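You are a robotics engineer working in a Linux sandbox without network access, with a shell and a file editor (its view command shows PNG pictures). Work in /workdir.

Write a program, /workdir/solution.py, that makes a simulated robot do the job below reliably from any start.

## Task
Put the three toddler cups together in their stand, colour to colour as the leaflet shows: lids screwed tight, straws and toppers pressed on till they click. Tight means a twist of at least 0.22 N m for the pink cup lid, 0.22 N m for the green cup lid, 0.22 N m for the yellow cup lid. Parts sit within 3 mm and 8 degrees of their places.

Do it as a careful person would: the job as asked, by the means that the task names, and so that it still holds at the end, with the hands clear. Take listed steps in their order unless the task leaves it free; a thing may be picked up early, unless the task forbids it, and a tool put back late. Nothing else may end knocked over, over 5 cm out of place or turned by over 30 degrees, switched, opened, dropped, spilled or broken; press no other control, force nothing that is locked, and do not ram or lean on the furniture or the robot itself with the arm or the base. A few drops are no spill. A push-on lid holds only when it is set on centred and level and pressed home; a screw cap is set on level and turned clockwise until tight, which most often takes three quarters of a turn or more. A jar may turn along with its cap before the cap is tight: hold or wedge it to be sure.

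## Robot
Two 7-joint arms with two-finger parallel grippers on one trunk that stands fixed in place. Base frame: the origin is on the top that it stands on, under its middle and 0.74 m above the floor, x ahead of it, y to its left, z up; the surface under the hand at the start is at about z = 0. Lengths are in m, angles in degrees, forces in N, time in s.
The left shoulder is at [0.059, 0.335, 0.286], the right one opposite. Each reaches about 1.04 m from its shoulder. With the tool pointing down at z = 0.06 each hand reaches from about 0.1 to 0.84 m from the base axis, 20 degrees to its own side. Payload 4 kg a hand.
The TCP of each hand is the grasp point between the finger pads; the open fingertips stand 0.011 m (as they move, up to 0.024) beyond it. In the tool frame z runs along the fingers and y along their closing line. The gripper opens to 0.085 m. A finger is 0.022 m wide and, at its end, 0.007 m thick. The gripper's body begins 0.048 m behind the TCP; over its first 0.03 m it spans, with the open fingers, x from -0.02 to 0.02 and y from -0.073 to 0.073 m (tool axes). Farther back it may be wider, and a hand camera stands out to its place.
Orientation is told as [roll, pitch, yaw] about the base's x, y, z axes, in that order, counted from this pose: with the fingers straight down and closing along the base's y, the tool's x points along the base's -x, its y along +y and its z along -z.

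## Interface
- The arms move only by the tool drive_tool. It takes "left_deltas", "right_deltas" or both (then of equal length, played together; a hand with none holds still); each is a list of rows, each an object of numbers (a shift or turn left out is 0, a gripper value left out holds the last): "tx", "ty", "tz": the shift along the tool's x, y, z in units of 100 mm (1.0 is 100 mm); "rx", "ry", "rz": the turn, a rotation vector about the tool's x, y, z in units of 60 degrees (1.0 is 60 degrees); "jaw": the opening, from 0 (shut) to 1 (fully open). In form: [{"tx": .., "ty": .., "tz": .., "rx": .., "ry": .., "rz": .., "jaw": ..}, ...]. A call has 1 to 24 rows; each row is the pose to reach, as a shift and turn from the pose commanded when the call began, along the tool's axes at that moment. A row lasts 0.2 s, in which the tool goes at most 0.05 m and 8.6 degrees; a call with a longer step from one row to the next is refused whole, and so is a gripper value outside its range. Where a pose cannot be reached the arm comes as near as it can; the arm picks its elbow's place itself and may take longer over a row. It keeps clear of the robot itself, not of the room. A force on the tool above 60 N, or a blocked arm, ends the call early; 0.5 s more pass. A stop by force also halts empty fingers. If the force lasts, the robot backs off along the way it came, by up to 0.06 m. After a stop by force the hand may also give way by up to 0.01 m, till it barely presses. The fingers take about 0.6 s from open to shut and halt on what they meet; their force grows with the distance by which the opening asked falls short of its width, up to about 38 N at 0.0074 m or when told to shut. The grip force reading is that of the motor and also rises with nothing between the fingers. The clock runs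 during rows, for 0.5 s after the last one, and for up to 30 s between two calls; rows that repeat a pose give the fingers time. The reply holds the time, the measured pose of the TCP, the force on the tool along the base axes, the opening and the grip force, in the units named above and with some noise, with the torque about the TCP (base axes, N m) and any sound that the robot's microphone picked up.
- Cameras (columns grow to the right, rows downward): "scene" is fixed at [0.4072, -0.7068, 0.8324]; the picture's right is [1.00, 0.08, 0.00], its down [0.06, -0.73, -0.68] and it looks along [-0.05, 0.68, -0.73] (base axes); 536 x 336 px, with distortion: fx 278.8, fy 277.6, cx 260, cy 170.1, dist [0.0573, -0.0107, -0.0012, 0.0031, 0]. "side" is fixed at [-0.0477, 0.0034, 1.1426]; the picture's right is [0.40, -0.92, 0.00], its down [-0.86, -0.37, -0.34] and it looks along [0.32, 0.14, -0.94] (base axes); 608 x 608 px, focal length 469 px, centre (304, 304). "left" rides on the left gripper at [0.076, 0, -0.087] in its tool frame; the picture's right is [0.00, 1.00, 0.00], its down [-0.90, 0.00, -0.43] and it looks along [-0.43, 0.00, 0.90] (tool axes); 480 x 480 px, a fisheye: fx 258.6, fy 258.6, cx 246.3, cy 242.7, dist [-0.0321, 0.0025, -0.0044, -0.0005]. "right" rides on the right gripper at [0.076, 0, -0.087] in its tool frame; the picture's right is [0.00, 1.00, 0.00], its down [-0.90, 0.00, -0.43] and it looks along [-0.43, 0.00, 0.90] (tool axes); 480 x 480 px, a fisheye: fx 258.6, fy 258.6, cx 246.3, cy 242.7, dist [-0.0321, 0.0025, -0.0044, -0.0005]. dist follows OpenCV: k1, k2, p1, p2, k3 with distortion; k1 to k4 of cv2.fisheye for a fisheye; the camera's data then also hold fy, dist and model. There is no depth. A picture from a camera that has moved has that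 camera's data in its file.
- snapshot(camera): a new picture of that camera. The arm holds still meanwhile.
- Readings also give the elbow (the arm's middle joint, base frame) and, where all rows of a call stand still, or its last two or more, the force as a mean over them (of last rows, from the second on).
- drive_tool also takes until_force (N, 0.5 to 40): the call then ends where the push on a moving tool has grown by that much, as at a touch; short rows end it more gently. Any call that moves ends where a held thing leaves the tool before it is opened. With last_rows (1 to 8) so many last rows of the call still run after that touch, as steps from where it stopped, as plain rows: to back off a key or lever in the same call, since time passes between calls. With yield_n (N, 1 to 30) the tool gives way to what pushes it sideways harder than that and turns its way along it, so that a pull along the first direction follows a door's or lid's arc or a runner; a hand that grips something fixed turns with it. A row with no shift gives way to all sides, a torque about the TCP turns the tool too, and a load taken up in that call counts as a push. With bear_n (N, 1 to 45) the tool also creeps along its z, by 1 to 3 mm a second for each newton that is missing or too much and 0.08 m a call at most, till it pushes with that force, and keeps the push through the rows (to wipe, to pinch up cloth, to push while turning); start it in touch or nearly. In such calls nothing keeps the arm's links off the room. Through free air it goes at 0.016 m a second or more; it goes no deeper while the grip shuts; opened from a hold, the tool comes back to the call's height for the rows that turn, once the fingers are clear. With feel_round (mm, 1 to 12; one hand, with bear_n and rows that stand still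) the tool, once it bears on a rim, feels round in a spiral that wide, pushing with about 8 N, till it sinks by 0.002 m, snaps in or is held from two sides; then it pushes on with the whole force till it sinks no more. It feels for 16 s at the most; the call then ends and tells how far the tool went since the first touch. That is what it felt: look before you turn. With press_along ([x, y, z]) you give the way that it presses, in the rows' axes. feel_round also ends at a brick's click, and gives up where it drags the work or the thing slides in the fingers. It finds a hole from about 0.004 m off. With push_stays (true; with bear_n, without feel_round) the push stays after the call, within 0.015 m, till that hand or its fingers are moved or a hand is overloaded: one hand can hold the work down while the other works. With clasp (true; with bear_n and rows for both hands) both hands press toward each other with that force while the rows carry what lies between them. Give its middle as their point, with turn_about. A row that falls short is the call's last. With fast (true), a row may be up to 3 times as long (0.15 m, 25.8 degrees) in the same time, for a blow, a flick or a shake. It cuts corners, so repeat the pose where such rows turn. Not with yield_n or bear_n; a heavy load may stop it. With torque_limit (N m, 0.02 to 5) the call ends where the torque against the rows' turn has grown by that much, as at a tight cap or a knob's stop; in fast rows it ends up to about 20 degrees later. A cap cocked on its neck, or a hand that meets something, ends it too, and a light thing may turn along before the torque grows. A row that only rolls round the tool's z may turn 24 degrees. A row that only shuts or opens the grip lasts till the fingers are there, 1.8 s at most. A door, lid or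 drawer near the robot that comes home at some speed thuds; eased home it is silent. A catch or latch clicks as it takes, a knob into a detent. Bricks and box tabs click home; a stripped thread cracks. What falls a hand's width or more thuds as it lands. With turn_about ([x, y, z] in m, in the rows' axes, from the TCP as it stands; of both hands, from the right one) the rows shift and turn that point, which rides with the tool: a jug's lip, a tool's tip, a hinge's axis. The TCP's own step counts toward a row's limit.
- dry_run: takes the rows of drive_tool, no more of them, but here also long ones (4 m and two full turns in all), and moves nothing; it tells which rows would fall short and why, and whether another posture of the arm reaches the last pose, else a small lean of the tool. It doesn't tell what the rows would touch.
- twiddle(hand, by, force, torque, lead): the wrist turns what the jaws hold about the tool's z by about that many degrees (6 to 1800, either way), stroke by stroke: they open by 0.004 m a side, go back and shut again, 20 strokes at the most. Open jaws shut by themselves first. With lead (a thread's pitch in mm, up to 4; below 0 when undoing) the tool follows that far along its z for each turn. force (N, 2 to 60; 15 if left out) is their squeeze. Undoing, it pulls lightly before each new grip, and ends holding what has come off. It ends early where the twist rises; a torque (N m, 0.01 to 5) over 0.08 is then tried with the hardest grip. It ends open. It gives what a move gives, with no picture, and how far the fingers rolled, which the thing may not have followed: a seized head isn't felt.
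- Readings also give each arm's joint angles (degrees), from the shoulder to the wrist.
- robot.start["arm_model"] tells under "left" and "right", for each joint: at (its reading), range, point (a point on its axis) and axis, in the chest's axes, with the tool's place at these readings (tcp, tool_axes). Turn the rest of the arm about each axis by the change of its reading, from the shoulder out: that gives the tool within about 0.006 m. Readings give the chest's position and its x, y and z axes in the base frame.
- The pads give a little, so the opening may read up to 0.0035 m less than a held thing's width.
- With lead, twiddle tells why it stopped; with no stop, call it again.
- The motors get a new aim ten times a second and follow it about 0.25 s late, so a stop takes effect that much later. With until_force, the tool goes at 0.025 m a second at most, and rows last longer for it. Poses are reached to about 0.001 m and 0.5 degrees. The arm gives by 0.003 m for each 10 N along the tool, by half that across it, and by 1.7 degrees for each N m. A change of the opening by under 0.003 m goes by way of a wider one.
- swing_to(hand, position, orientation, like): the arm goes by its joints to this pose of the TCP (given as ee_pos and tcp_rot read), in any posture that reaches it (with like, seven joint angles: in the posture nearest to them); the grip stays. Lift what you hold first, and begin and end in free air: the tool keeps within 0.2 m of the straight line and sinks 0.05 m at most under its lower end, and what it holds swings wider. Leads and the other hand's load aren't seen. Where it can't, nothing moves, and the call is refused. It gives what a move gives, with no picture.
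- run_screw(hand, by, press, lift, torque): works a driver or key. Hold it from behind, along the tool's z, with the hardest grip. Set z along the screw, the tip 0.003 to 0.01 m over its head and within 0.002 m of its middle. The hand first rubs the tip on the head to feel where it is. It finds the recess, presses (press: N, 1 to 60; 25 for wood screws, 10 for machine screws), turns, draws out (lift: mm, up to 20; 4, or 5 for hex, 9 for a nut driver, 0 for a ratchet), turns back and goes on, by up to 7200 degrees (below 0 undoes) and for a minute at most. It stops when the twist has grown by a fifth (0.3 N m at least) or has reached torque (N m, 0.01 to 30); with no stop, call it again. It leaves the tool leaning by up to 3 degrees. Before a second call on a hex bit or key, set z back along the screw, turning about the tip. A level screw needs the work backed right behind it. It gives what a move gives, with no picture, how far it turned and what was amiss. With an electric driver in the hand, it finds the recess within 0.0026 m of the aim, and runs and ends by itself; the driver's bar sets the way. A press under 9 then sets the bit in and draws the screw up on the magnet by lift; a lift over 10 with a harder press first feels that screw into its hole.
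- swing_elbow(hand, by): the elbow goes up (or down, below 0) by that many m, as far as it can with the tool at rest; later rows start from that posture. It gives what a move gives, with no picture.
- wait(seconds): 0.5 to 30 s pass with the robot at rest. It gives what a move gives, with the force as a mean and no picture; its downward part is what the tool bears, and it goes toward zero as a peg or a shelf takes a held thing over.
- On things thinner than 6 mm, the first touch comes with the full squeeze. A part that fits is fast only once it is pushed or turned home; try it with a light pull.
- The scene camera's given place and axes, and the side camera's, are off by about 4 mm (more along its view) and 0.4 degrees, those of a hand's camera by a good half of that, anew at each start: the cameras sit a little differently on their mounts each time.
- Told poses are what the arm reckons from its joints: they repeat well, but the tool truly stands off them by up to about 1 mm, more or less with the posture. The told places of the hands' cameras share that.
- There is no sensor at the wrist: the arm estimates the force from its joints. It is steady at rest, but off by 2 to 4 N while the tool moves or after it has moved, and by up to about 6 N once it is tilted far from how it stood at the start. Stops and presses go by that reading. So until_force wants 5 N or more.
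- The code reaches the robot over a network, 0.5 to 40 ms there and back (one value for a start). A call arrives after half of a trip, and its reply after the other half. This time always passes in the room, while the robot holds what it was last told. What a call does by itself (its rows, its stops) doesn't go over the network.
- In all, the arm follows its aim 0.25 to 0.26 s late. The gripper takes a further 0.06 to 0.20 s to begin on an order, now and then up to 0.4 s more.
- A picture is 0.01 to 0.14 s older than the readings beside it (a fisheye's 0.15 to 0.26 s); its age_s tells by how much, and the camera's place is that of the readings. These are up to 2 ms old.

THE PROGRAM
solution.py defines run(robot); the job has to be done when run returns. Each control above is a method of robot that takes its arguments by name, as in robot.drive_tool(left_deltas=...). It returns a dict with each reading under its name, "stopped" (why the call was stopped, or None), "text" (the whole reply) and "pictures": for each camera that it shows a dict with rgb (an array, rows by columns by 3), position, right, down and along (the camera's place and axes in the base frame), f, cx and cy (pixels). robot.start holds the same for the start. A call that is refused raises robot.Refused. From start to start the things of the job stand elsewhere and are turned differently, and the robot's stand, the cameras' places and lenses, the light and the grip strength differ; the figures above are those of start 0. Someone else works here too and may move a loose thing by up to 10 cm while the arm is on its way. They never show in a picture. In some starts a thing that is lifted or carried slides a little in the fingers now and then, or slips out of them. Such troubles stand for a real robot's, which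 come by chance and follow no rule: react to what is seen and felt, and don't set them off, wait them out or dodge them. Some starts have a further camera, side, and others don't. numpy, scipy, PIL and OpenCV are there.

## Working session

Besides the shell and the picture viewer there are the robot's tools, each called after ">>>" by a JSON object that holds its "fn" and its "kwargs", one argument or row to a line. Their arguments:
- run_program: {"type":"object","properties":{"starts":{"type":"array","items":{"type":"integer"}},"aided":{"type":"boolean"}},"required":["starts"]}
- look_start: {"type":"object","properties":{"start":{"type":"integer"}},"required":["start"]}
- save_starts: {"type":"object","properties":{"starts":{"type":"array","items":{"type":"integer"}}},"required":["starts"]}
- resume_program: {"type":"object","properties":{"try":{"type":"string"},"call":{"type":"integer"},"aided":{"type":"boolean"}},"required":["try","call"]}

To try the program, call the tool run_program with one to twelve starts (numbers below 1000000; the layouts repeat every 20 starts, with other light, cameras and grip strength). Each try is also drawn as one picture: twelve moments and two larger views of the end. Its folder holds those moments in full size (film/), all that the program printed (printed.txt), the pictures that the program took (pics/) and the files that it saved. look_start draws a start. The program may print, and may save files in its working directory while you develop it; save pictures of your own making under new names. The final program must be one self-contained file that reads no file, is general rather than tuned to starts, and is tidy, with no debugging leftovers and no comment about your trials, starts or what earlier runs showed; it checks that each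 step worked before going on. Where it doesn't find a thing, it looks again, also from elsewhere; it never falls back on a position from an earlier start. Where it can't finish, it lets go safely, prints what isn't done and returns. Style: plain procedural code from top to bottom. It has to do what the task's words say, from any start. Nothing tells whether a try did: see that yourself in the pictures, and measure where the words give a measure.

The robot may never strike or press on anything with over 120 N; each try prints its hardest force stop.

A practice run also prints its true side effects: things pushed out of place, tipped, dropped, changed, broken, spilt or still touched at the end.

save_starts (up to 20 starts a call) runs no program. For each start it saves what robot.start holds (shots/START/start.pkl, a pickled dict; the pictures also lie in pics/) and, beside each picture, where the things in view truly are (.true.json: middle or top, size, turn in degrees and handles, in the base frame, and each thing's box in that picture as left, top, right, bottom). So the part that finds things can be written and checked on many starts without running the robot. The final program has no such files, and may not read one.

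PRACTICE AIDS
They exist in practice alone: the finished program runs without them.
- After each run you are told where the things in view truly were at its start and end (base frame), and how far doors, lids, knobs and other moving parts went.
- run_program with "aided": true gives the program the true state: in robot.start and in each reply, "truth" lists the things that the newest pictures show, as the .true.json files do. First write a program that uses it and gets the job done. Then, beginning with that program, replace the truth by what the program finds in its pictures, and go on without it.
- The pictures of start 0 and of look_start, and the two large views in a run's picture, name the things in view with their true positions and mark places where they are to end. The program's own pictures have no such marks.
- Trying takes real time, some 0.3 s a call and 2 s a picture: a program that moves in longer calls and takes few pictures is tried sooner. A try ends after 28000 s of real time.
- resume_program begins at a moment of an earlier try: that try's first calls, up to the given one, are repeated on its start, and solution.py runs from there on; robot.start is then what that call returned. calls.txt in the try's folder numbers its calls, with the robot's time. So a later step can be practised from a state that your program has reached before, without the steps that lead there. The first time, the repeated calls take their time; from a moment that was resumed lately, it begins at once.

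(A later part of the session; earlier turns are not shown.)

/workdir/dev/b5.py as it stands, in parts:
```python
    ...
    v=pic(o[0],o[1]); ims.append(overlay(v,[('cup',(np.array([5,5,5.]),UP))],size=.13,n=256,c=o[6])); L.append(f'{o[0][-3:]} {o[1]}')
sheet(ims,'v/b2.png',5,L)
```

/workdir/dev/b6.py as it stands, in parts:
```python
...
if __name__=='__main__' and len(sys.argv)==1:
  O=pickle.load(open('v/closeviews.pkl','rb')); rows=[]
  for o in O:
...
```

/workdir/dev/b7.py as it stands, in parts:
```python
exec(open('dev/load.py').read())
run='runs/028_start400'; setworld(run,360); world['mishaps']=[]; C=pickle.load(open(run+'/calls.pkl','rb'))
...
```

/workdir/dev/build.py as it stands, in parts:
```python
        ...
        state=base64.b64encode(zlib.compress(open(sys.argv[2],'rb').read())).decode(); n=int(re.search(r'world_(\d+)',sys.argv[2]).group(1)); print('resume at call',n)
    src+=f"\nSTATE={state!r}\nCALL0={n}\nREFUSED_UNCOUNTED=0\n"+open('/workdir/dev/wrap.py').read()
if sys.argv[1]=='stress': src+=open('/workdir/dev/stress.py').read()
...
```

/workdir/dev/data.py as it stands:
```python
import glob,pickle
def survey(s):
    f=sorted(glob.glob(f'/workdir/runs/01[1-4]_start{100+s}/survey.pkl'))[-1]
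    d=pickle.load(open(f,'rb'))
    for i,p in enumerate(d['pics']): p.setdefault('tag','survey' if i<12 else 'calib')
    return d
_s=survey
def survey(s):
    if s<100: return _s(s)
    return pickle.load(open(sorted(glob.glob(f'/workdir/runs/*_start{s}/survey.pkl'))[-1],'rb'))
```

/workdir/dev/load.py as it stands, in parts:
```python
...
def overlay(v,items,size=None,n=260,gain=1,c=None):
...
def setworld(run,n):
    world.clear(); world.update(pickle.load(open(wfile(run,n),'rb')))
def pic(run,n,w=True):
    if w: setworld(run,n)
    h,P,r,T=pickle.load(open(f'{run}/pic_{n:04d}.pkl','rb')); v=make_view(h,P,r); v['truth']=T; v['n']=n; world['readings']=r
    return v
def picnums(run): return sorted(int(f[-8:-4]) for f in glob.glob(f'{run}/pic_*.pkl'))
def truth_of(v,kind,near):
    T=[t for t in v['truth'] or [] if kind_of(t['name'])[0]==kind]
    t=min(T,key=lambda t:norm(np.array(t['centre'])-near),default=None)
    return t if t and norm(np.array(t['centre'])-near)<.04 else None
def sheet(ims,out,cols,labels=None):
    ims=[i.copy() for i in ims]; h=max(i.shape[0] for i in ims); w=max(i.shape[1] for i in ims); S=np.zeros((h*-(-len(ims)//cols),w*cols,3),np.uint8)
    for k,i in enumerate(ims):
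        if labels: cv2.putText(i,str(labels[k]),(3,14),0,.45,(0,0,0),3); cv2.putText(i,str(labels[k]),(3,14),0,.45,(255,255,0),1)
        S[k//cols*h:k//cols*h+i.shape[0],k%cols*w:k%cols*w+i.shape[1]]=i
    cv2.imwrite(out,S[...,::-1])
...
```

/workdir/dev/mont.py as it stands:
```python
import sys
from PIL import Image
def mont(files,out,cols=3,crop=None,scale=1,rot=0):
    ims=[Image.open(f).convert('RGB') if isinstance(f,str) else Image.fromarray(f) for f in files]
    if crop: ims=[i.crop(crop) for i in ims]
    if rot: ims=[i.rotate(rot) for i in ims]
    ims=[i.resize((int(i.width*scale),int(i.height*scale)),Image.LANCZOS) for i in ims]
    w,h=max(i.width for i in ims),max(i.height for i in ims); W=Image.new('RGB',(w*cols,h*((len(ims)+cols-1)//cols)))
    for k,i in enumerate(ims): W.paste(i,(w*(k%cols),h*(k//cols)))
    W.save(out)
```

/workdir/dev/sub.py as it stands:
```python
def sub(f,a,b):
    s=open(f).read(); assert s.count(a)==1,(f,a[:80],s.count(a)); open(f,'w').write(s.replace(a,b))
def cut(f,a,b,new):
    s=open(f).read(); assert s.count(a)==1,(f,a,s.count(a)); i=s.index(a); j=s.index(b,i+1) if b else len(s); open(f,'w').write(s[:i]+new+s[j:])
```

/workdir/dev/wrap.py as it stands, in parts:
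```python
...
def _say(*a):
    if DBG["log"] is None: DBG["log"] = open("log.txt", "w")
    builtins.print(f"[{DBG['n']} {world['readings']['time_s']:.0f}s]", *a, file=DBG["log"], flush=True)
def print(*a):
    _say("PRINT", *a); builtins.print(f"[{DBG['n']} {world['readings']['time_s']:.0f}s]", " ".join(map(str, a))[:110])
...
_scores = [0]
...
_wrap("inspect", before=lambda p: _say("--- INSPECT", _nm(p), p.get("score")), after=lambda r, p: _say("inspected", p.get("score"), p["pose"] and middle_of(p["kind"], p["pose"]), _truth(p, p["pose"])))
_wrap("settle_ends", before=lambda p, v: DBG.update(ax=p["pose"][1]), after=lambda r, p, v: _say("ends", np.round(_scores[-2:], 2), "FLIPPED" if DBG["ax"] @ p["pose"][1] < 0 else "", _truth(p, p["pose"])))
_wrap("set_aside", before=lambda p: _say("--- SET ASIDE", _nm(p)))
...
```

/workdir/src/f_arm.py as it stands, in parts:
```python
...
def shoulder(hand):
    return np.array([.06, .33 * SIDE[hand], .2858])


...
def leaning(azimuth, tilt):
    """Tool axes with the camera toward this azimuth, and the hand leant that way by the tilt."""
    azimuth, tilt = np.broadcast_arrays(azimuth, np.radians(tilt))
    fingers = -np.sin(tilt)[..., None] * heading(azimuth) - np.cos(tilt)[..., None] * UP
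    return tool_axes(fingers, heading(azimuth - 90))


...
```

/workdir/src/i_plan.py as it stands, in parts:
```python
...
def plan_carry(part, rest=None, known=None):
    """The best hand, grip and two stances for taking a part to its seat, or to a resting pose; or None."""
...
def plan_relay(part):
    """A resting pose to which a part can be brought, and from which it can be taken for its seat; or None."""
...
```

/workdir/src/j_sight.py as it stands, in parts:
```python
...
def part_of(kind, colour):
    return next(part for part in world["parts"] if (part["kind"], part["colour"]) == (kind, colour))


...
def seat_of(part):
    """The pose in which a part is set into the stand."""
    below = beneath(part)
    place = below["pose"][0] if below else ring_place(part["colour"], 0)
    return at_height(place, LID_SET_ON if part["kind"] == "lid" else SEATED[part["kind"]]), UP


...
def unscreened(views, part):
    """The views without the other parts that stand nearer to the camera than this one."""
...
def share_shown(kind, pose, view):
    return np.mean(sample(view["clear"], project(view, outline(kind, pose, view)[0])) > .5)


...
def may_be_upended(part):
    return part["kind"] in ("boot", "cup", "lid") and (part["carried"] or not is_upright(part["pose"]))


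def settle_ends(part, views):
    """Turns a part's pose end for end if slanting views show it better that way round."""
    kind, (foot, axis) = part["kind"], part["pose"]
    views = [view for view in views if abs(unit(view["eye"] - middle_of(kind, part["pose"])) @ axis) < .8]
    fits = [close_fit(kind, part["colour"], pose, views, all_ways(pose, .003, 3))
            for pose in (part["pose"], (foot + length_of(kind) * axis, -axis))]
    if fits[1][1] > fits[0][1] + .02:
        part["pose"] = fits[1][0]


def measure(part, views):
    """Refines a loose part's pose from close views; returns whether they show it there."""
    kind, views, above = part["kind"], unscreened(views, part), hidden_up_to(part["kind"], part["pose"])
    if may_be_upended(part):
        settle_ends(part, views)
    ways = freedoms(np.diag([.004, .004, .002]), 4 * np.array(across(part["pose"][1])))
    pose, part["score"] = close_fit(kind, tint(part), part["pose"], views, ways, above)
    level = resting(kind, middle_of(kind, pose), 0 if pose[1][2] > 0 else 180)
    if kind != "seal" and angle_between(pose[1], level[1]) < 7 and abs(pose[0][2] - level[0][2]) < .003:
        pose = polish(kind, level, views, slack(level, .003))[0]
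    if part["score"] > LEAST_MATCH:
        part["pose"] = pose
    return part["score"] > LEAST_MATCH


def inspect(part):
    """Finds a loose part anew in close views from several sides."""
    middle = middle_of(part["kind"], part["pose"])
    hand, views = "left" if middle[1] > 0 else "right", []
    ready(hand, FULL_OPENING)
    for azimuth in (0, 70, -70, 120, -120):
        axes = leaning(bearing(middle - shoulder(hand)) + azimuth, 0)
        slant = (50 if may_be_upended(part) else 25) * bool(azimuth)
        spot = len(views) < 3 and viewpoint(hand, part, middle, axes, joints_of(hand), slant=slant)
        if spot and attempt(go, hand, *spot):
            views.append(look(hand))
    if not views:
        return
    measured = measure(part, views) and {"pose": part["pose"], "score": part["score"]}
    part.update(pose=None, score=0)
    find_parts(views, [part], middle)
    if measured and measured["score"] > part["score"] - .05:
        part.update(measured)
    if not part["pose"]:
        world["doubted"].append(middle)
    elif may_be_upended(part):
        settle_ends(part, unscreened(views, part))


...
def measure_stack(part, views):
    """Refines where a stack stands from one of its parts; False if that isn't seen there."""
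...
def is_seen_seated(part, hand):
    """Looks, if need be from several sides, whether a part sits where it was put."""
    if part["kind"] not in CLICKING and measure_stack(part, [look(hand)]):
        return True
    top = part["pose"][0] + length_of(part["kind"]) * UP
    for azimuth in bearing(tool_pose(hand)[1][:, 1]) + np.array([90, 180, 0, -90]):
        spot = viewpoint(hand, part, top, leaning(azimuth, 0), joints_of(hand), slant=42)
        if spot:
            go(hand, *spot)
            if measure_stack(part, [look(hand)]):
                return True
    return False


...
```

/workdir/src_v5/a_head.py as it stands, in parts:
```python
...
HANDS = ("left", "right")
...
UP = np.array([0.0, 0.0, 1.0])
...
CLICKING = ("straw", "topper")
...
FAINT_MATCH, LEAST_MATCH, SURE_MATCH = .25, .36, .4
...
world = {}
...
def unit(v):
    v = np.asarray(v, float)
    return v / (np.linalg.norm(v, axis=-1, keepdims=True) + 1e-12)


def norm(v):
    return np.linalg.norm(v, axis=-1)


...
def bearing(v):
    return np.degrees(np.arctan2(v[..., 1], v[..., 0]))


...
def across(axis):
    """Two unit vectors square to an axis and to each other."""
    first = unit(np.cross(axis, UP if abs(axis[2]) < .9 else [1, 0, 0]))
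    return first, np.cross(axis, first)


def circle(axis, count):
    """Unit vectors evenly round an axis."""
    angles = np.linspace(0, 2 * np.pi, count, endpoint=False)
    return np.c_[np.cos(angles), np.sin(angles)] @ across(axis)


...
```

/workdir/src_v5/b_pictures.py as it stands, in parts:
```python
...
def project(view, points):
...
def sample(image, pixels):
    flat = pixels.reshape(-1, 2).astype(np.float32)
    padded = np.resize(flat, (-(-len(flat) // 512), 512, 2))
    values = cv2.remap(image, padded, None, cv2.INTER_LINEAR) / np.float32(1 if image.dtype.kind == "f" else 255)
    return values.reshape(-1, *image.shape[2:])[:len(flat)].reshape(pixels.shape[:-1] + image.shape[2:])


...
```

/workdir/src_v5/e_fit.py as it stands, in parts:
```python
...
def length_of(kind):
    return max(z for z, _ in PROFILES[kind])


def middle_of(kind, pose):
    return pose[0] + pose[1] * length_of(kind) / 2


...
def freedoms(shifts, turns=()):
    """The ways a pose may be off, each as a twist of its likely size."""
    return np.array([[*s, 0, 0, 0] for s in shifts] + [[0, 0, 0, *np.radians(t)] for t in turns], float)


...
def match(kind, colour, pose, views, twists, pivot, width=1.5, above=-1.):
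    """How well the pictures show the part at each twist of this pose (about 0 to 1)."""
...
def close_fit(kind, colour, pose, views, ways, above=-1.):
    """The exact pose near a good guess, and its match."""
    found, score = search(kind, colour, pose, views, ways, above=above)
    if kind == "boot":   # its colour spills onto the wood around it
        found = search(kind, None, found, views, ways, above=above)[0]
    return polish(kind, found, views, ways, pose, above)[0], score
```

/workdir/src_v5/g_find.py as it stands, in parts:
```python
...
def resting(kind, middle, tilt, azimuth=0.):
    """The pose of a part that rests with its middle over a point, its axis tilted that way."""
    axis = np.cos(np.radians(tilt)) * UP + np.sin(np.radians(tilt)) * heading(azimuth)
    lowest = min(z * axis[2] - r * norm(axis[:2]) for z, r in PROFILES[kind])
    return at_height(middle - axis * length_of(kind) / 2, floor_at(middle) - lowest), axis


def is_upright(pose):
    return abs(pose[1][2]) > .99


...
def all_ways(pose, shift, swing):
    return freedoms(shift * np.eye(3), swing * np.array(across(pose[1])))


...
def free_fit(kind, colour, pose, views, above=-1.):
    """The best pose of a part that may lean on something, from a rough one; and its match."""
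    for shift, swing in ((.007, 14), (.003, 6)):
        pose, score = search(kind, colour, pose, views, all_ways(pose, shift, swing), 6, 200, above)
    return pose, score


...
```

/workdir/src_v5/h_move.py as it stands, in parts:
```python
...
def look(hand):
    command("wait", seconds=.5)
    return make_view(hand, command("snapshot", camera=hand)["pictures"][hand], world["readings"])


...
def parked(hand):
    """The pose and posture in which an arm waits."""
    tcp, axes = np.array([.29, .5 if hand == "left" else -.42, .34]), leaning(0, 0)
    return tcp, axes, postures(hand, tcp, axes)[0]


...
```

```bash
cd /workdir; for s in 420 423 426 429 432 435; do echo "## $s"; grep "LAID\|ends \|RELAY\|NUDGE\|PRINT\|stack.*\(boot\|cup\|lid\).*/1[0-9][0-9]\|inspected\|stock" runs/029_start$s/log.txt | sed 's/stock cpu.*\] /stock /; s/(array.*//' | grep -v "^.*stock" | head -28 | cut -c1-130; done
```

```text
## 420
[83 194s] !!! LAID green boot 90 
[101 226s] PRINT green boot: laid down wrong (forced)
[148 324s] inspected 0.584806983417307 [ 0.1845 -0.3103  0.0181] err [-0.5  0.7  0.1] tilt 80.8/82
[159 353s] ends [0.95 0.95]  err [ 0.7 -0.2 -0.2] tilt 90.1/90
[159 353s] ends [0.95 0.96]  err [ 0.2  0.  -1.1] tilt 89.6/90
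[159 353s] inspected 0.9530124743275451 [0.2202 0.238  0.0279] err [ 0.2  0.  -1.1] tilt 89.6/90
[165 369s] ends [0.96 0.96]  err [ 0.2  0.  -1.1] tilt 89.6/90
[169 375s] ends [0.95 0.96]  err [ 0.3  0.3 -0.3] tilt 89.7/90
[202 428s] stack green boot True score 0.89 [0.357  0.1437 0.014 ] off ring [-0.1 -1.6] err [ 1.  -0.3 -1.2] tilt 0.0/180
[228 494s] !!! LAID green cup 90 
[252 540s] ends [0.83 0.72]  err [-0.9  2.  -0.6] tilt 90.1/90
[255 543s] ends [0.77 0.67]  err [-0.5 -0.6 -0.3] tilt 90.4/90
[272 572s] !!! LAID green cup 180 
[293 607s] PRINT green cup: laid down wrong (forced)
[343 687s] ends [0.72 0.89] FLIPPED err [-0.3 -0.4 -2. ] tilt 179.9/180
[343 687s] ends [0.89 0.73]  err [-0.2 -0.5 -1. ] tilt 180.0/180
[343 687s] inspected 0.9204971207689562 [0.3398 0.4395 0.051 ] err [-0.2 -0.5 -1. ] tilt 180.0/180
[355 705s] ends [0.88 0.72]  err [-0.2 -0.5 -1. ] tilt 180.0/180
[355 705s] ends [0.88 0.72]  err [-0.1 -0.8 -1. ] tilt 180.0/180
[355 705s] inspected 0.9188572393233869 [0.3399 0.4392 0.051 ] err [-0.1 -0.8 -1. ] tilt 180.0/180
[355 705s] --- RELAY green cup
[360 724s] ends [0. 0.]  err [-0.1 -0.8 -1. ] tilt 180.0/180
[364 729s] ends [0.81 0.74]  err [-0.7 -0.2 -1. ] tilt 180.0/180
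[367 734s] ends [0.84 0.7 ]  err [-0.8  0.2 -1. ] tilt 180.0/180
[389 782s] ends [0.9  0.68]  err [-8.7 14.3 -1.6] tilt 89.9/90
[393 788s] ends [0.93 0.73]  err [ 0.3  0.3 -0.2] tilt 88.2/90
[406 811s] stack green boot True score 0.95 [0.3528 0.1435 0.014 ] off ring [-4.2 -0.9] err [-3.2 -0.5 -1.2] tilt 0.0/180
[409 813s] stack green boot True score 0.95 [0.3521 0.1437 0.014 ] off ring [-4.9 -0.6] err [-3.9 -0.3 -1.2] tilt 0.0/180
## 423
[84 202s] !!! LAID green boot 90 
[118 284s] PRINT green boot: laid down wrong (forced)
[168 370s] ends [0.86 0.86]  err [-0.2 -0.2  0.5] tilt 93.0/90
[168 370s] ends [0.86 0.86]  err [-1.1 -0.4  0.3] tilt 90.2/90
[168 370s] inspected 0.8617132851572645 [0.2179 0.3626 0.0333] err [-1.1 -0.4  0.3] tilt 90.2/90
[174 385s] ends [0.93 0.91]  err [-1.1 -0.4  0.3] tilt 90.2/90
[177 389s] ends [0.88 0.88]  err [-0.7 -1.1  0.3] tilt 90.2/90
[236 489s] !!! LAID green cup 90 
[256 522s] PRINT green cup: laid down wrong (forced)
[306 604s] ends [0.67 0.74] FLIPPED err [-0.3 -0.2  0.2] tilt 89.1/90
[306 604s] ends [0.74 0.67]  err [-0.3 -0.2  0.2] tilt 89.0/90
[306 604s] inspected 0.743463332171649 [0.2697 0.2478 0.0302] err [-0.3 -0.2  0.2] tilt 89.0/90
[312 617s] ends [0.86 0.74]  err [-0.3 -0.2  0.2] tilt 89.0/90
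[316 621s] ends [0.84 0.74]  err [-0.6 -1.3 -0.2] tilt 89.6/90
[347 667s] PRINT Not done: pink boot, yellow boot, pink cup, yellow cup, pink seal, green seal, yellow seal, pink lid, green lid, 
## 426
[83 184s] !!! LAID green boot 90 
[104 225s] PRINT green boot: laid down wrong (forced)
[154 318s] inspected 0.5596729360906676 [ 0.4608 -0.2012  0.0182] err [-1.2  0.8 -0.8] tilt 76.6/76
[166 346s] ends [0.96 0.96]  err [-2.  -0.5 -1.1] tilt 91.7/90
[166 346s] ends [0.96 0.96]  err [-1.2 -0.8  0.1] tilt 89.7/90
[166 346s] inspected 0.960042935972686 [ 0.1978 -0.0398  0.0291] err [-1.2 -0.8  0.1] tilt 89.7/90
[171 354s] ends [0.92 0.94]  err [-1.2 -0.8  0.1] tilt 89.7/90
[175 359s] ends [0.92 0.94]  err [-1.7 -0.   0.7] tilt 89.2/90
[201 393s] stack green boot True score 0.84 [0.3429 0.0994 0.014 ] off ring [-0.6  0.6] err [-1.1  0.4 -1.2] tilt 0.0/180
[227 459s] !!! LAID green cup 90 
[253 506s] ends [0.86 0.62]  err [ 6.8  0.1 -1.6] tilt 90.0/90
[256 509s] ends [0.85 0.61]  err [-1.5  0.9 -0.9] tilt 90.2/90
[273 535s] !!! LAID green cup 180 
[295 575s] PRINT green cup: laid down wrong (forced)
[345 659s] ends [0.76 0.88] FLIPPED err [-0.4  1.2 -1.3] tilt 179.8/180
[345 659s] ends [0.88 0.76]  err [-0.4  1.1 -1. ] tilt 180.0/180
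[345 659s] inspected 0.9088412119191653 [ 0.3586 -0.3189  0.051 ] err [-0.4  1.1 -1. ] tilt 180.0/180
[357 678s] ends [0.87 0.76]  err [-0.4  1.1 -1. ] tilt 180.0/180
[357 678s] ends [0.87 0.76]  err [-0.3  1.  -1. ] tilt 180.0/180
[357 678s] inspected 0.9026317403951732 [ 0.3587 -0.319   0.051 ] err [-0.3  1.  -1. ] tilt 180.0/180
[357 678s] --- RELAY green cup
[362 697s] ends [0. 0.]  err [-0.3  1.  -1. ] tilt 180.0/180
[366 701s] ends [0.7  0.69]  err [-1.1  0.8 -1. ] tilt 180.0/180
[388 737s] ends [0.96 0.75]  err [-1.2 -1.  -1.1] tilt 89.7/90
[392 742s] ends [0.96 0.74]  err [-1.1 -0.8 -0.7] tilt 88.6/90
[405 763s] stack green boot True score 0.94 [0.3424 0.101  0.014 ] off ring [-1.3  0.6] err [-1.6  2.  -1.2] tilt 0.0/180
[410 769s] stack green boot True score 0.82 [0.3423 0.1006 0.014 ] off ring [-1.4  0.1] err [-1.7  1.6 -1.2] tilt 0.0/180
[427 821s] stack green boot True score 0.94 [0.3414 0.1006 0.014 ] off ring [-2.3  0.1] err [-1.6  1.6 -0.2] tilt 0.0/180
## 429
[83 197s] !!! LAID pink boot 90 
[101 231s] PRINT pink boot: laid down wrong (forced)
[149 318s] ends [0.8  0.82]  err [ 0.5 -0.2  1.2] tilt 87.8/90
[149 318s] ends [0.8  0.82]  err [-0.6 -0.2 -0.8] tilt 91.4/90
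[149 318s] inspected 0.8007969510886394 [0.2184 0.4408 0.0322] err [-0.6 -0.2 -0.8] tilt 91.4/90
[154 327s] ends [0.86 0.88] FLIPPED err [-0.9  0.2  0.4] tilt 89.1/90
[158 338s] ends [0.86 0.85]  err [-1.3  0.7  0.7] tilt 90.7/90
[216 439s] !!! LAID pink cup 90 
[242 487s] ends [0.9  0.77]  err [ 3.8 -2.1 -1. ] tilt 89.9/90
[245 492s] ends [0.87 0.77]  err [-1.1  0.3 -1.1] tilt 91.3/90
[263 521s] !!! LAID pink cup 180 
[282 556s] PRINT pink cup: laid down wrong (forced)
[329 634s] ends [0.76 0.91] FLIPPED err [-0.5 -0.4 -1.2] tilt 179.3/180
[329 634s] ends [0.91 0.76]  err [-0.5 -0.6 -1. ] tilt 180.0/180
[329 634s] inspected 0.9144343498389524 [0.2205 0.3184 0.047 ] err [-0.5 -0.6 -1. ] tilt 180.0/180
[339 651s] ends [0.9  0.73]  err [-0.5 -0.6 -1. ] tilt 180.0/180
[339 651s] ends [0.9  0.73]  err [-0.5 -0.9 -1. ] tilt 180.0/180
[339 651s] inspected 0.9092836955794219 [0.2205 0.3181 0.047 ] err [-0.5 -0.9 -1. ] tilt 180.0/180
[339 651s] --- RELAY pink cup
[345 673s] ends [0. 0.]  err [-0.5 -0.9 -1. ] tilt 180.0/180
[350 680s] ends [0. 0.]  err [-0.1 -0.1 -1. ] tilt 180.0/180
[373 721s] ends [0.94 0.82]  err [ 0.4  1.  -1. ] tilt 89.8/90
[377 726s] ends [0.91 0.78]  err [ 0.2 -0.4 -0.6] tilt 88.2/90
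[420 793s] inspected 0.6978979844549017 [ 0.5198 -0.1668  0.0148] err [-1.2 -0.8 -0.2] tilt 76.1/76
[420 793s] --- RELAY pink seal
[518 951s] !!! LAID pink lid 90 
[546 1006s] ends [0. 0.]  err [-0.8  0.  -1. ] tilt 180.0/177
[550 1011s] ends [0.92 0.52]  err [-0.5  0.2 -1. ] tilt 180.0/177
## 432
[84 194s] !!! LAID green boot 90 
[105 235s] PRINT green boot: laid down wrong (forced)
[155 322s] ends [0.75 0.76]  err [1.8 1.2 0.6] tilt 86.7/90
[155 322s] ends [0.75 0.76]  err [ 0.7  0.4 -0.6] tilt 89.4/90
[155 322s] inspected 0.7429867434112571 [ 0.2797 -0.3616  0.0324] err [ 0.7  0.4 -0.6] tilt 89.4/90
[160 330s] ends [0.91 0.94] FLIPPED err [1.1 0.8 0.3] tilt 92.1/90
[166 344s] ends [0.85 0.85]  err [0.4 1.6 0.6] tilt 90.3/90
[174 357s] PRINT green boot: stopped in row 5 (left hand): the held thing left the tool; the commanded pose is now the measured on
[226 447s] inspected 0.7045813542684175 [ 0.1331 -0.5522  0.015 ] err [ 0.1 -0.2 -0. ] tilt 76.3/76
[238 475s] ends [0.87 0.86]  err [ 1.2  0.2 -0.2] tilt 0.0/0
[238 475s] ends [0.87 0.86]  err [ 1.  -0.3 -0.2] tilt 0.0/0
[238 475s] inspected 0.830133427092237 [ 0.29   -0.3723  0.0208] err [ 1.  -0.3 -0.2] tilt 0.0/0
[244 483s] ends [0. 0.]  err [ 1.  -0.3 -0.2] tilt 0.0/0
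[248 487s] ends [0.97 0.96]  err [ 0.5 -0.  -0.2] tilt 0.0/0
[252 491s] ends [0.93 0.92]  err [ 0.6 -0.4 -0.2] tilt 0.0/0
[309 591s] !!! LAID green cup 90 
[337 640s] ends [0.91 0.63]  err [ 2.9 -2.4 -0.8] tilt 89.9/90
[342 647s] ends [0.91 0.63]  err [-1.1 -0.9 -1.2] tilt 89.7/90
[346 652s] ends [0.87 0.75]  err [-0.3 -0.9 -0.3] tilt 90.5/90
[363 683s] !!! LAID green cup 180 
[390 737s] PRINT green cup: laid down wrong (forced)
[441 818s] ends [0.73 0.88] FLIPPED err [-0.2 -0.1 -1.5] tilt 179.8/180
[441 818s] ends [0.88 0.73]  err [-0.2 -0.2 -1. ] tilt 180.0/180
[441 818s] inspected 0.9057011500475478 [0.3618 0.2908 0.051 ] err [-0.2 -0.2 -1. ] tilt 180.0/180
[453 836s] ends [0.89 0.73]  err [-0.2 -0.2 -1. ] tilt 180.0/180
[453 836s] ends [0.89 0.72]  err [-0.2 -0.1 -1. ] tilt 180.0/180
[453 836s] inspected 0.9091471887034603 [0.3618 0.2909 0.051 ] err [-0.2 -0.1 -1. ] tilt 180.0/180
[453 836s] --- RELAY green cup
## 435
[94 202s] !!! LAID pink boot 90 
[112 240s] PRINT pink boot: laid down wrong (forced)
[160 326s] ends [0.77 0.77]  err [0.8 0.1 0.2] tilt 92.1/90
[160 326s] ends [0.77 0.77]  err [ 0.3 -0.4 -0.4] tilt 90.2/90
[160 326s] inspected 0.7720194441646899 [0.1993 0.2796 0.0326] err [ 0.3 -0.4 -0.4] tilt 90.2/90
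[165 336s] ends [0.87 0.89]  err [ 0.3 -0.4 -0.4] tilt 90.2/90
[169 342s] ends [0.87 0.88]  err [0.2 0.8 0.7] tilt 90.5/90
[227 450s] !!! LAID pink cup 90 
[254 499s] ends [0.91 0.77]  err [-3.4  2.5 -0.9] tilt 90.4/90
[258 504s] ends [0.91 0.76]  err [-1.3  1.  -0.5] tilt 89.3/90
[275 532s] !!! LAID pink cup 180 
[297 574s] PRINT pink cup: laid down wrong (forced)
[348 657s] ends [0.73 0.87] FLIPPED err [ 0.2 -0.1 -1.6] tilt 179.9/179
[348 657s] ends [0.87 0.73]  err [ 0.2 -0.3 -1. ] tilt 180.0/179
[348 657s] inspected 0.8957409973938075 [0.2012 0.1187 0.047 ] err [ 0.2 -0.3 -1. ] tilt 180.0/179
[360 674s] ends [0.88 0.73]  err [ 0.2 -0.3 -1. ] tilt 180.0/179
[360 674s] ends [0.88 0.73]  err [ 0.2 -0.3 -1. ] tilt 180.0/179
[360 674s] inspected 0.90031422534597 [0.2012 0.1187 0.047 ] err [ 0.2 -0.3 -1. ] tilt 180.0/179
[360 674s] --- RELAY pink cup
[365 688s] ends [0. 0.]  err [ 0.2 -0.3 -1. ] tilt 180.0/179
[369 694s] ends [0.82 0.66]  err [ 0.1 -0.1 -1. ] tilt 180.0/179
[391 730s] ends [0.93 0.73]  err [ 8.5  1.2 -1.5] tilt 90.0/90
[395 735s] ends [0.95 0.73]  err [ 0.5  0.7 -0.7] tilt 89.6/90
[426 792s] PRINT Not done: green boot, yellow boot, green cup, yellow cup, pink seal, green seal, yellow seal, pink lid, green lid
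```

```bash
cd /workdir; export OMP_NUM_THREADS=1 OPENBLAS_NUM_THREADS=1; cat > dev/b8.py <<'E'
"""boot views with known orientation -> v/boots.pkl"""
exec(open('dev/load.py').read())
D=[]
for run in sorted(glob.glob('runs/029_*')):
    L=open(run+'/log.txt').read().splitlines(); col=[l for l in L if 'LAID' in l][0].split()[4]
    dat=[(int(l[1:].split()[0]),np.array(eval(l[l.index('[',5):]))) for l in L if ' DATA ' in l and 'boot' in l]
    last=dat[-1][0]; grip=next(int(l[1:].split()[0]) for l in L if 'gripped' in l and int(l[1:].split()[0])>last)
    for n in picnums(run):
        if dat[0][0]<=n<grip:
            v=pic(run,n); p=dat[0][1]; pose=(p[:3],p[3:]); m=middle_of('boot',pose); t=truth_of(v,'boot',m)
            if t is None or norm(v['eye']-m)>.3: continue
            pose=(pose[0]+np.array(t['centre'])-m,pose[1]); q,s=free_fit('boot',col,pose,[v])
            if s>.5 and share_shown('boot',q,v)>.7: D.append((run,n,col,q,'lying'))
    k=0
    for l in L:
        m=re.match(r'\[(\d+) \d+s\] stack (\w+) boot True score \S+ \[(.*?)\].*tilt 0.0/(\d+)',l)
        if m and k<8: k+=1; f=np.array(m[3].split(),float); D.append((run,int(m[1]),col,(f,UP) if int(m[4])<90 else (f+.0336*UP,-UP),'seated'))
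for o in pickle.load(open('v/closeviews.pkl','rb'))[:]:
    if o[3]=='boot' and o[0][5:8]=='028': D.append((o[0],o[1],o[2],(o[6]-.0168*UP,UP),'loose'))
pickle.dump(D,open('v/boots.pkl','wb')); print(len(D))
sel=[d for d in D if d[4]=='lying'][::2][:28]+[d for d in D if d[4]=='seated'][::3][:8]+[d for d in D if d[4]=='loose'][::9][:6]; ims=[]; L=[]
for run,n,col,q,tag in sel:
    v=pic(run,n); m=middle_of('boot',q); c=unit(v['eye']-m)@q[1]
    ims.append(overlay(v,[('boot',(np.array([5,5,5.]),UP))],size=.085,n=180,c=m)); L.append(f'{run[-3:]} {n} {c:+.2f}')
sheet(ims,'v/b2.png',7,L)
E
python3 dev/b8.py
```

```text
156
```

View /workdir/v/b2.png

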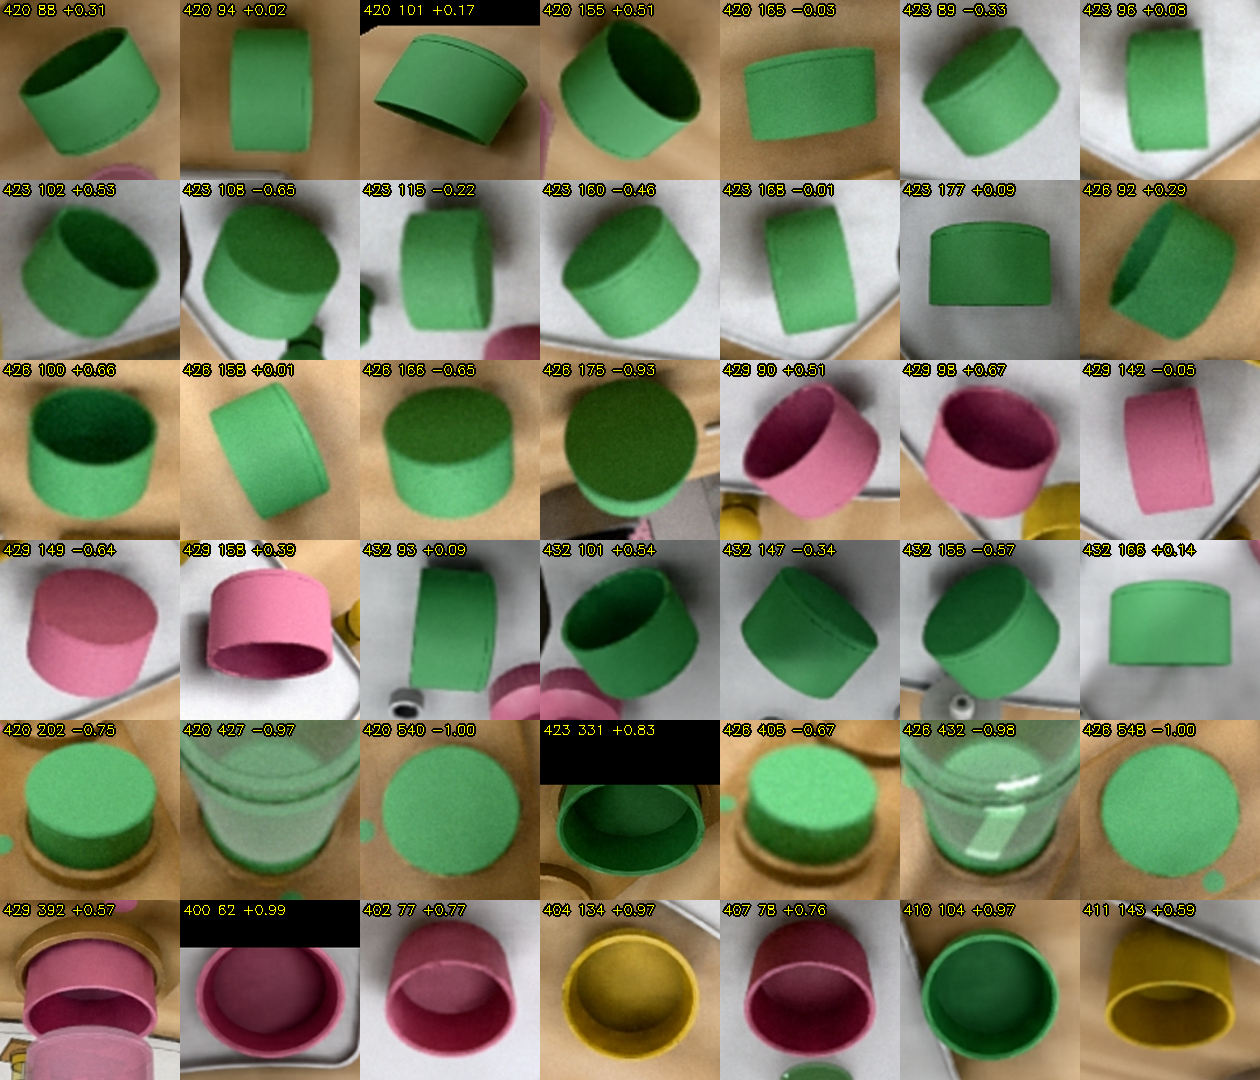

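```bash
cd /workdir; export OMP_NUM_THREADS=1 OPENBLAS_NUM_THREADS=1; cat > dev/b9.py <<'E'
exec(open('dev/load.py').read())
D=pickle.load(open('v/boots.pkl','rb')); rows=[]
for run,n,col,q,tag in D:
    v=pic(run,n); m=middle_of('boot',q); c=unit(v['eye']-m)@q[1]
    if tag=='seated' and any(p['holder'] for p in world['parts']): continue
    if tag=='seated' and not any(f'[{n} ' in l and 'stack' in l and 'FIT' in nx for l,nx in zip(*(lambda L:(L,L[1:]))(open(run+'/log.txt').readlines()))): continue
    end=m+np.sign(c)*.0168*q[1]; c2=abs(unit(v['eye']-end)@q[1])*np.sign((v['eye']-end)@q[1]*c)
    if c2<.25: continue
    R=np.array([.004,.009,.014,.018,.021,.0235,.0272]); pts=end+R[:,None,None]*circle(q[1],24); px=project(v,pts)
    if (sample(v['clear'],px)>.5).mean()<.8: continue
    g=np.log(255*sample(v['rgb'],px).sum(-1)+30); inner=g[:5]
    rows.append([c>0,c2,norm(v['eye']-m),np.median(g[6]-g[4]),np.median(g[6]-g[5]),np.subtract(*np.percentile(inner,[85,15])),np.median(g[5]-g[3]),['lying','seated','loose'].index(tag)])
R=np.array(rows); np.set_printoptions(precision=2)
for tag in (0,1,2):
  for o in (0,1):
    S=R[(R[:,0]==o)&(R[:,7]==tag)]
    if len(S): print(['lying','seated','loose'][tag],'open' if o else 'closed',len(S)); print(np.percentile(S[:,1:7],[0,10,50,90,100],axis=0))
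S=R[R[:,7]<2]; print(S[np.lexsort((S[:,1],S[:,0]))][:,:6])
E
python3 dev/b9.py
```

```text
lying closed 21
[[ 0.26  0.14 -0.02 -0.    0.16 -0.04]
 [ 0.28  0.14  0.03  0.04  0.19 -0.02]
 [ 0.52  0.24  0.11  0.12  0.22 -0.01]
 [ 0.61  0.26  0.26  0.21  0.26  0.03]
 [ 0.91  0.29  0.3   0.27  0.29  0.07]]
lying open 16
[[ 0.3   0.13  0.09  0.01  0.15 -0.03]
 [ 0.39  0.17  0.45  0.36  0.29 -0.  ]
 [ 0.49  0.24  0.55  0.51  0.52  0.08]
 [ 0.63  0.28  0.74  0.66  0.75  0.18]
 [ 0.93  0.29  0.77  0.76  0.9   0.27]]
loose open 64
[[ 0.52  0.14  0.53  0.45  0.24 -0.47]
 [ 0.72  0.17  0.59  0.56  0.37 -0.19]
 [ 0.91  0.18  0.81  0.82  0.58  0.07]
 [ 1.    0.2   1.04  1.06  0.85  0.15]
 [ 1.    0.24  1.27  1.23  1.03  0.26]]
[[ 0.    0.26  0.2   0.21  0.17  0.16]
 [ 0.    0.27  0.25  0.3   0.2   0.18]
 [ 0.    0.28  0.14  0.09  0.1   0.19]
 [ 0.    0.28  0.14  0.04  0.05  0.2 ]
 [ 0.    0.3   0.24  0.18  0.19  0.26]
 [ 0.    0.3   0.14  0.1   0.11  0.21]
 [ 0.    0.38  0.26  0.15  0.13  0.24]
 [ 0.    0.4   0.25  0.19  0.21  0.26]
 [ 0.    0.4   0.24  0.29  0.27  0.27]
 [ 0.    0.5   0.29  0.16  0.15  0.24]
 [ 0.    0.52  0.23  0.2   0.2   0.22]
 [ 0.    0.55  0.28  0.1   0.1   0.29]
 [ 0.    0.56  0.24  0.03  0.04  0.23]
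 [ 0.    0.58  0.23  0.26  0.24  0.21]
 [ 0.    0.6   0.24  0.07  0.07  0.22]
 [ 0.    0.61  0.23  0.06  0.07  0.22]
 [ 0.    0.61  0.25  0.07  0.09  0.2 ]
 [ 0.    0.61  0.17  0.   -0.    0.22]
 [ 0.    0.61  0.24  0.11  0.12  0.21]
 [ 0.    0.63  0.23  0.14  0.13  0.2 ]
 [ 0.    0.91  0.18 -0.02  0.    0.19]
 [ 1.    0.3   0.17  0.58  0.36  0.64]
 [ 1.    0.39  0.22  0.52  0.46  0.15]
 [ 1.    0.4   0.13  0.09  0.01  0.46]
 [ 1.    0.4   0.24  0.41  0.4   0.57]
 [ 1.    0.46  0.26  0.56  0.55  0.25]
 [ 1.    0.46  0.24  0.69  0.63  0.59]
 [ 1.    0.48  0.29  0.77  0.65  0.36]
 [ 1.    0.49  0.29  0.68  0.59  0.36]
 [ 1.    0.49  0.23  0.55  0.36  0.62]
 [ 1.    0.52  0.24  0.52  0.49  0.73]
 [ 1.    0.53  0.26  0.49  0.49  0.33]
 [ 1.    0.61  0.25  0.55  0.52  0.9 ]
 [ 1.    0.61  0.25  0.54  0.38  0.78]
 [ 1.    0.61  0.24  0.51  0.59  0.47]
 [ 1.    0.64  0.27  0.74  0.76  0.6 ]
 [ 1.    0.93  0.17  0.74  0.67  0.39]]
```

```bash
cd /workdir; export OMP_NUM_THREADS=1 OPENBLAS_NUM_THREADS=1
python3 - <<'E'
exec(open('dev/sub.py').read())
cut('src/j_sight.py','def settle_ends(part, views):','def measure(part, views):','''def boot_evidence(pose, view):
    """How much a view of a boot's end speaks for this pose: only its mouth is dark within a lighter rim."""
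    foot, axis = pose
    way = np.sign((view["eye"] - foot) @ axis)
    end = foot + (way > 0) * length_of("boot") * axis
    pixels = project(view, end + np.array([.021, .0272])[:, None, None] * circle(axis, 24))
    seen = (sample(view["clear"], pixels) > .5).all(0)
    if way * unit(view["eye"] - end) @ axis < .42 or seen.sum() < 16:
        return 0
    within, rim = np.log(sample(view["rgb"], pixels[:, seen]).sum(-1) + .12)
    return way * (np.median(rim - within) - .35)


def settle_ends(part, views):
    """Turns a part's pose end for end if the views show it better that way round."""
    kind, (foot, axis) = part["kind"], part["pose"]
    upended = foot + length_of(kind) * axis, -axis
    if kind == "boot":
        gain = -sum(boot_evidence(part["pose"], view) for view in views)
    else:
        slanting = [view for view in views if abs(unit(view["eye"] - middle_of(kind, upended)) @ axis) < .8]
        gain = np.subtract(*(close_fit(kind, part["colour"], pose, slanting, all_ways(pose, .003, 3))[1]
                             for pose in (upended, part["pose"])))
    if gain > .03:
        part["pose"] = upended


''')
sub('src/j_sight.py','''    if may_be_upended(part):
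        settle_ends(part, views)
    ways =''','''    ways =''')
sub('src/j_sight.py','''    if part["score"] > LEAST_MATCH:
        part["pose"] = pose
    return''','''    if part["score"] > LEAST_MATCH:
        part["pose"] = pose
        if may_be_upended(part):
            settle_ends(part, views)
    return''')
sub('src/j_sight.py','''    for azimuth in (0, 70, -70, 120, -120):
        axes = leaning(bearing(middle - shoulder(hand)) + azimuth, 0)
        slant = (50 if may_be_upended(part) else 25) * bool(azimuth)
''','''    azimuths = bearing(middle - shoulder(hand)) + np.array([0, 70, -70, 120, -120])
    if part["kind"] == "boot" and not is_upright(part["pose"]):   # its two ends have to be seen
        azimuths[1:] = bearing(part["pose"][1]) + np.array([0, 180, 25, 205])
    for k, axes in enumerate(leaning(azimuths, 0)):
        slant = (50 if may_be_upended(part) else 25) * bool(k)
''')
sub('src/j_sight.py','''    elif may_be_upended(part):
        settle_ends(part, unscreened(views, part))
''','''    elif may_be_upended(part):
        measure(part, views)
''')
sub('src/j_sight.py','''    if part["kind"] not in CLICKING and measure_stack(part, [look(hand)]):
        return True
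''','''    def shows(view):
        return measure_stack(part, [view]) and (part["kind"] != "boot" or boot_evidence(part["pose"], view) > -.2)

    if part["kind"] not in CLICKING and shows(look(hand)):
        return True
''')
sub('src/j_sight.py','''            if measure_stack(part, [look(hand)]):
                return True
    return False
''','''            if shows(look(hand)):
                return True
    return False
''')
sub('dev/wrap.py','''_say("ends", np.round(_scores[-2:], 2),''','''_say("ends", np.round([boot_evidence(p["pose"], w) for w in v] if p["kind"] == "boot" else _scores[-2:], 2),''')
E
cat > dev/c1.py <<'E'
exec(open('dev/load.py').read())
V=[]
for run in sorted(glob.glob('runs/019_*')+glob.glob('runs/023_*')+glob.glob('runs/028_*')+glob.glob('runs/029_*')):
    L=open(run+'/log.txt').read().splitlines()
    for pv,l in zip(L,L[1:]):
        m=re.match(r'\[(\d+) \d+s\] stack (\w+) boot True score \S+ \[(.*?)\].*tilt 0.0/(\d+)',l)
        if m and 'insert True' in pv:
            e=boot_evidence((np.array(m[3].split(),float),UP),pic(run,int(m[1]))); V.append((int(m[4]),e))
V=np.array(V); print('upright',np.sort(V[V[:,0]<90,1]).round(2)[:12],(V[:,0]<90).sum(),'inverted',V[V[:,0]>90,1].round(2))
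# lying boots: multi-view fit, then the evidence of every view
D=pickle.load(open('v/boots.pkl','rb'))
for run in sorted({d[0] for d in D if d[4]=='lying'}):
    d=[x for x in D if x[0]==run and x[4]=='lying']; W=[pic(run,x[1]) for x in d]; out=[]
    for k in range(len(W)):
        vs=W[max(0,k-1):k+1]; q=close_fit('boot',d[0][2],d[k][3],vs,freedoms(np.diag([.004,.004,.002]),4*np.array(across(d[k][3][1]))))[0]
        e=boot_evidence(q,W[k])
        if e: out.append(f"{'o' if (W[k]['eye']-q[0])@q[1]>0 else 'c'}{e:+.2f}")
    print(run[-3:],' '.join(out))
E
python3 dev/c1.py
```

```text
upright [0.   0.   0.21 0.22 0.22 0.24 0.25 0.27 0.28 0.28 0.28 0.29] 73 inverted [-0.35 -0.37]
420 o+0.15 o+0.26 c+0.35
423 c+0.25 o+0.46 c+0.23 o+0.45 c+0.22
426 c+0.16 o+0.23 c+0.17 c+0.33
429 o+0.09 c+0.35 o+0.44 c+0.30 o+0.60 c+0.34
432 c+0.26 o+0.32 c+0.26
435 o+0.20 o+0.38 o+0.54
```

```bash
cd /workdir; export OMP_NUM_THREADS=1 OPENBLAS_NUM_THREADS=1
cat > dev/c2.py <<'E'
exec(open('dev/load.py').read())
for run in ('runs/029_start423','runs/029_start420'):
  setworld(run,119 if '423' in run else 102); pic(run,[n for n in picnums(run) if n<=118][-1],False); world['mishaps']=[]
  for h in HANDS: world['readings'][h+'_joint angles']=parked(h)[2]; world['readings'][h+'_width']=.05
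  p=part_of('boot','green'); p['failed with']=[]; print(p['pose'])
  for kind in ('boot','lid'):
    p=part_of(kind,'green'); keep=p['pose']
    if kind=='lid':
        for k in ('boot','cup','seal'): part_of(k,'green').update(pose=seat_of(part_of(k,'green')),seated=True)
    for spot in ([.25,.3,0],[.2,-.2,0]):
      for tilt in (180,148) if kind=='lid' else (180,):
        p['pose']=resting(kind,np.array(spot),tilt); t0=time.time(); a=plan_carry(p); r=plan_relay(p)
        print(run[-3:],kind,spot,tilt,'direct',a and round(a['cost']),'relay',r and (r[0].round(2),r[1].round(2)),f'{time.time()-t0:.0f}s',flush=True)
    p['pose']=keep
E
timeout 400 python3 dev/c2.py; sed -n '/LAID green boot/,/laid down wrong/p' runs/029_start423/log.txt | cut -c1-110 | grep -v DATA | head; grep "LAID.*lid\|RELAY.*lid\|lid.*PRINT" runs/029_start4{29,32}/log.txt | cut -c1-200
```

```text
(array([0.2322, 0.3717, 0.032 ]), array([-0.7117, -0.7025, -0.0004]))
423 boot [0.25, 0.3, 0] 180 direct None relay (array([0.2 , 0.1 , 0.03]), array([0., 1., 0.])) 8s
423 boot [0.2, -0.2, 0] 180 direct None relay (array([ 0.32, -0.22,  0.03]), array([0., 1., 0.])) 9s
423 lid [0.25, 0.3, 0] 180 direct None relay (array([0.4 , 0.24, 0.03]), array([0., 1., 0.])) 7s
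423 lid [0.25, 0.3, 0] 148 direct None relay (array([0.4 , 0.24, 0.03]), array([0., 1., 0.])) 6s
423 lid [0.2, -0.2, 0] 180 direct None relay (array([ 0.3 , -0.4 ,  0.03]), array([0., 1., 0.])) 5s
423 lid [0.2, -0.2, 0] 148 direct None relay (array([ 0.3 , -0.4 ,  0.03]), array([0., 1., 0.])) 7s
(array([0.2035, 0.2399, 0.0281]), array([1.    , 0.0045, 0.0029]))
420 boot [0.25, 0.3, 0] 180 direct None relay (array([0.19, 0.15, 0.03]), array([0.71, 0.71, 0.  ])) 6s
420 boot [0.2, -0.2, 0] 180 direct None relay (array([0.18, 0.1 , 0.03]), array([1., 0., 0.])) 6s
420 lid [0.25, 0.3, 0] 180 direct None relay (array([0.19, 0.15, 0.03]), array([0.71, 0.71, 0.  ])) 6s
420 lid [0.25, 0.3, 0] 148 direct None relay (array([0.19, 0.15, 0.03]), array([0.71, 0.71, 0.  ])) 8s
420 lid [0.2, -0.2, 0] 180 direct None relay (array([0.18, 0.1 , 0.03]), array([1., 0., 0.])) 6s
420 lid [0.2, -0.2, 0] 148 direct None relay (array([0.18, 0.1 , 0.03]), array([1., 0., 0.])) 8s
[84 202s] !!! LAID green boot 90 (array([0.2322, 0.3717, 0.032 ]), array([-0.7117, -0.7025, -0.0004]))
[84 202s] route right 0.02 False 2 cpu 0.1
[92 215s] route left 0.02 False 2 cpu 0.0
[108 260s] route left 0.02 False 2 cpu 0.0
[118 284s] PRINT green boot: laid down wrong (forced)
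runs/029_start429/log.txt:[518 951s] !!! LAID pink lid 90 (array([0.2126, 0.0078, 0.028 ]), array([-0.7099,  0.7043, -0.    ]))
runs/029_start429/log.txt:[566 1035s] !!! LAID pink lid 180 (array([ 0.3402, -0.2201,  0.0396]), array([ 0.0032, -0.002 , -1.    ]))
runs/029_start429/log.txt:[649 1180s] --- RELAY pink lid
runs/029_start432/log.txt:[648 1186s] !!! LAID green lid 90 (array([0.38  , 0.3182, 0.0328]), array([-0.0061, -1.    , -0.0017]))
runs/029_start432/log.txt:[700 1287s] !!! LAID green lid 180 (array([0.3802, 0.3791, 0.0398]), array([ 0.0047, -0.0001, -1.    ]))
runs/029_start432/log.txt:[783 1424s] --- RELAY green lid
```

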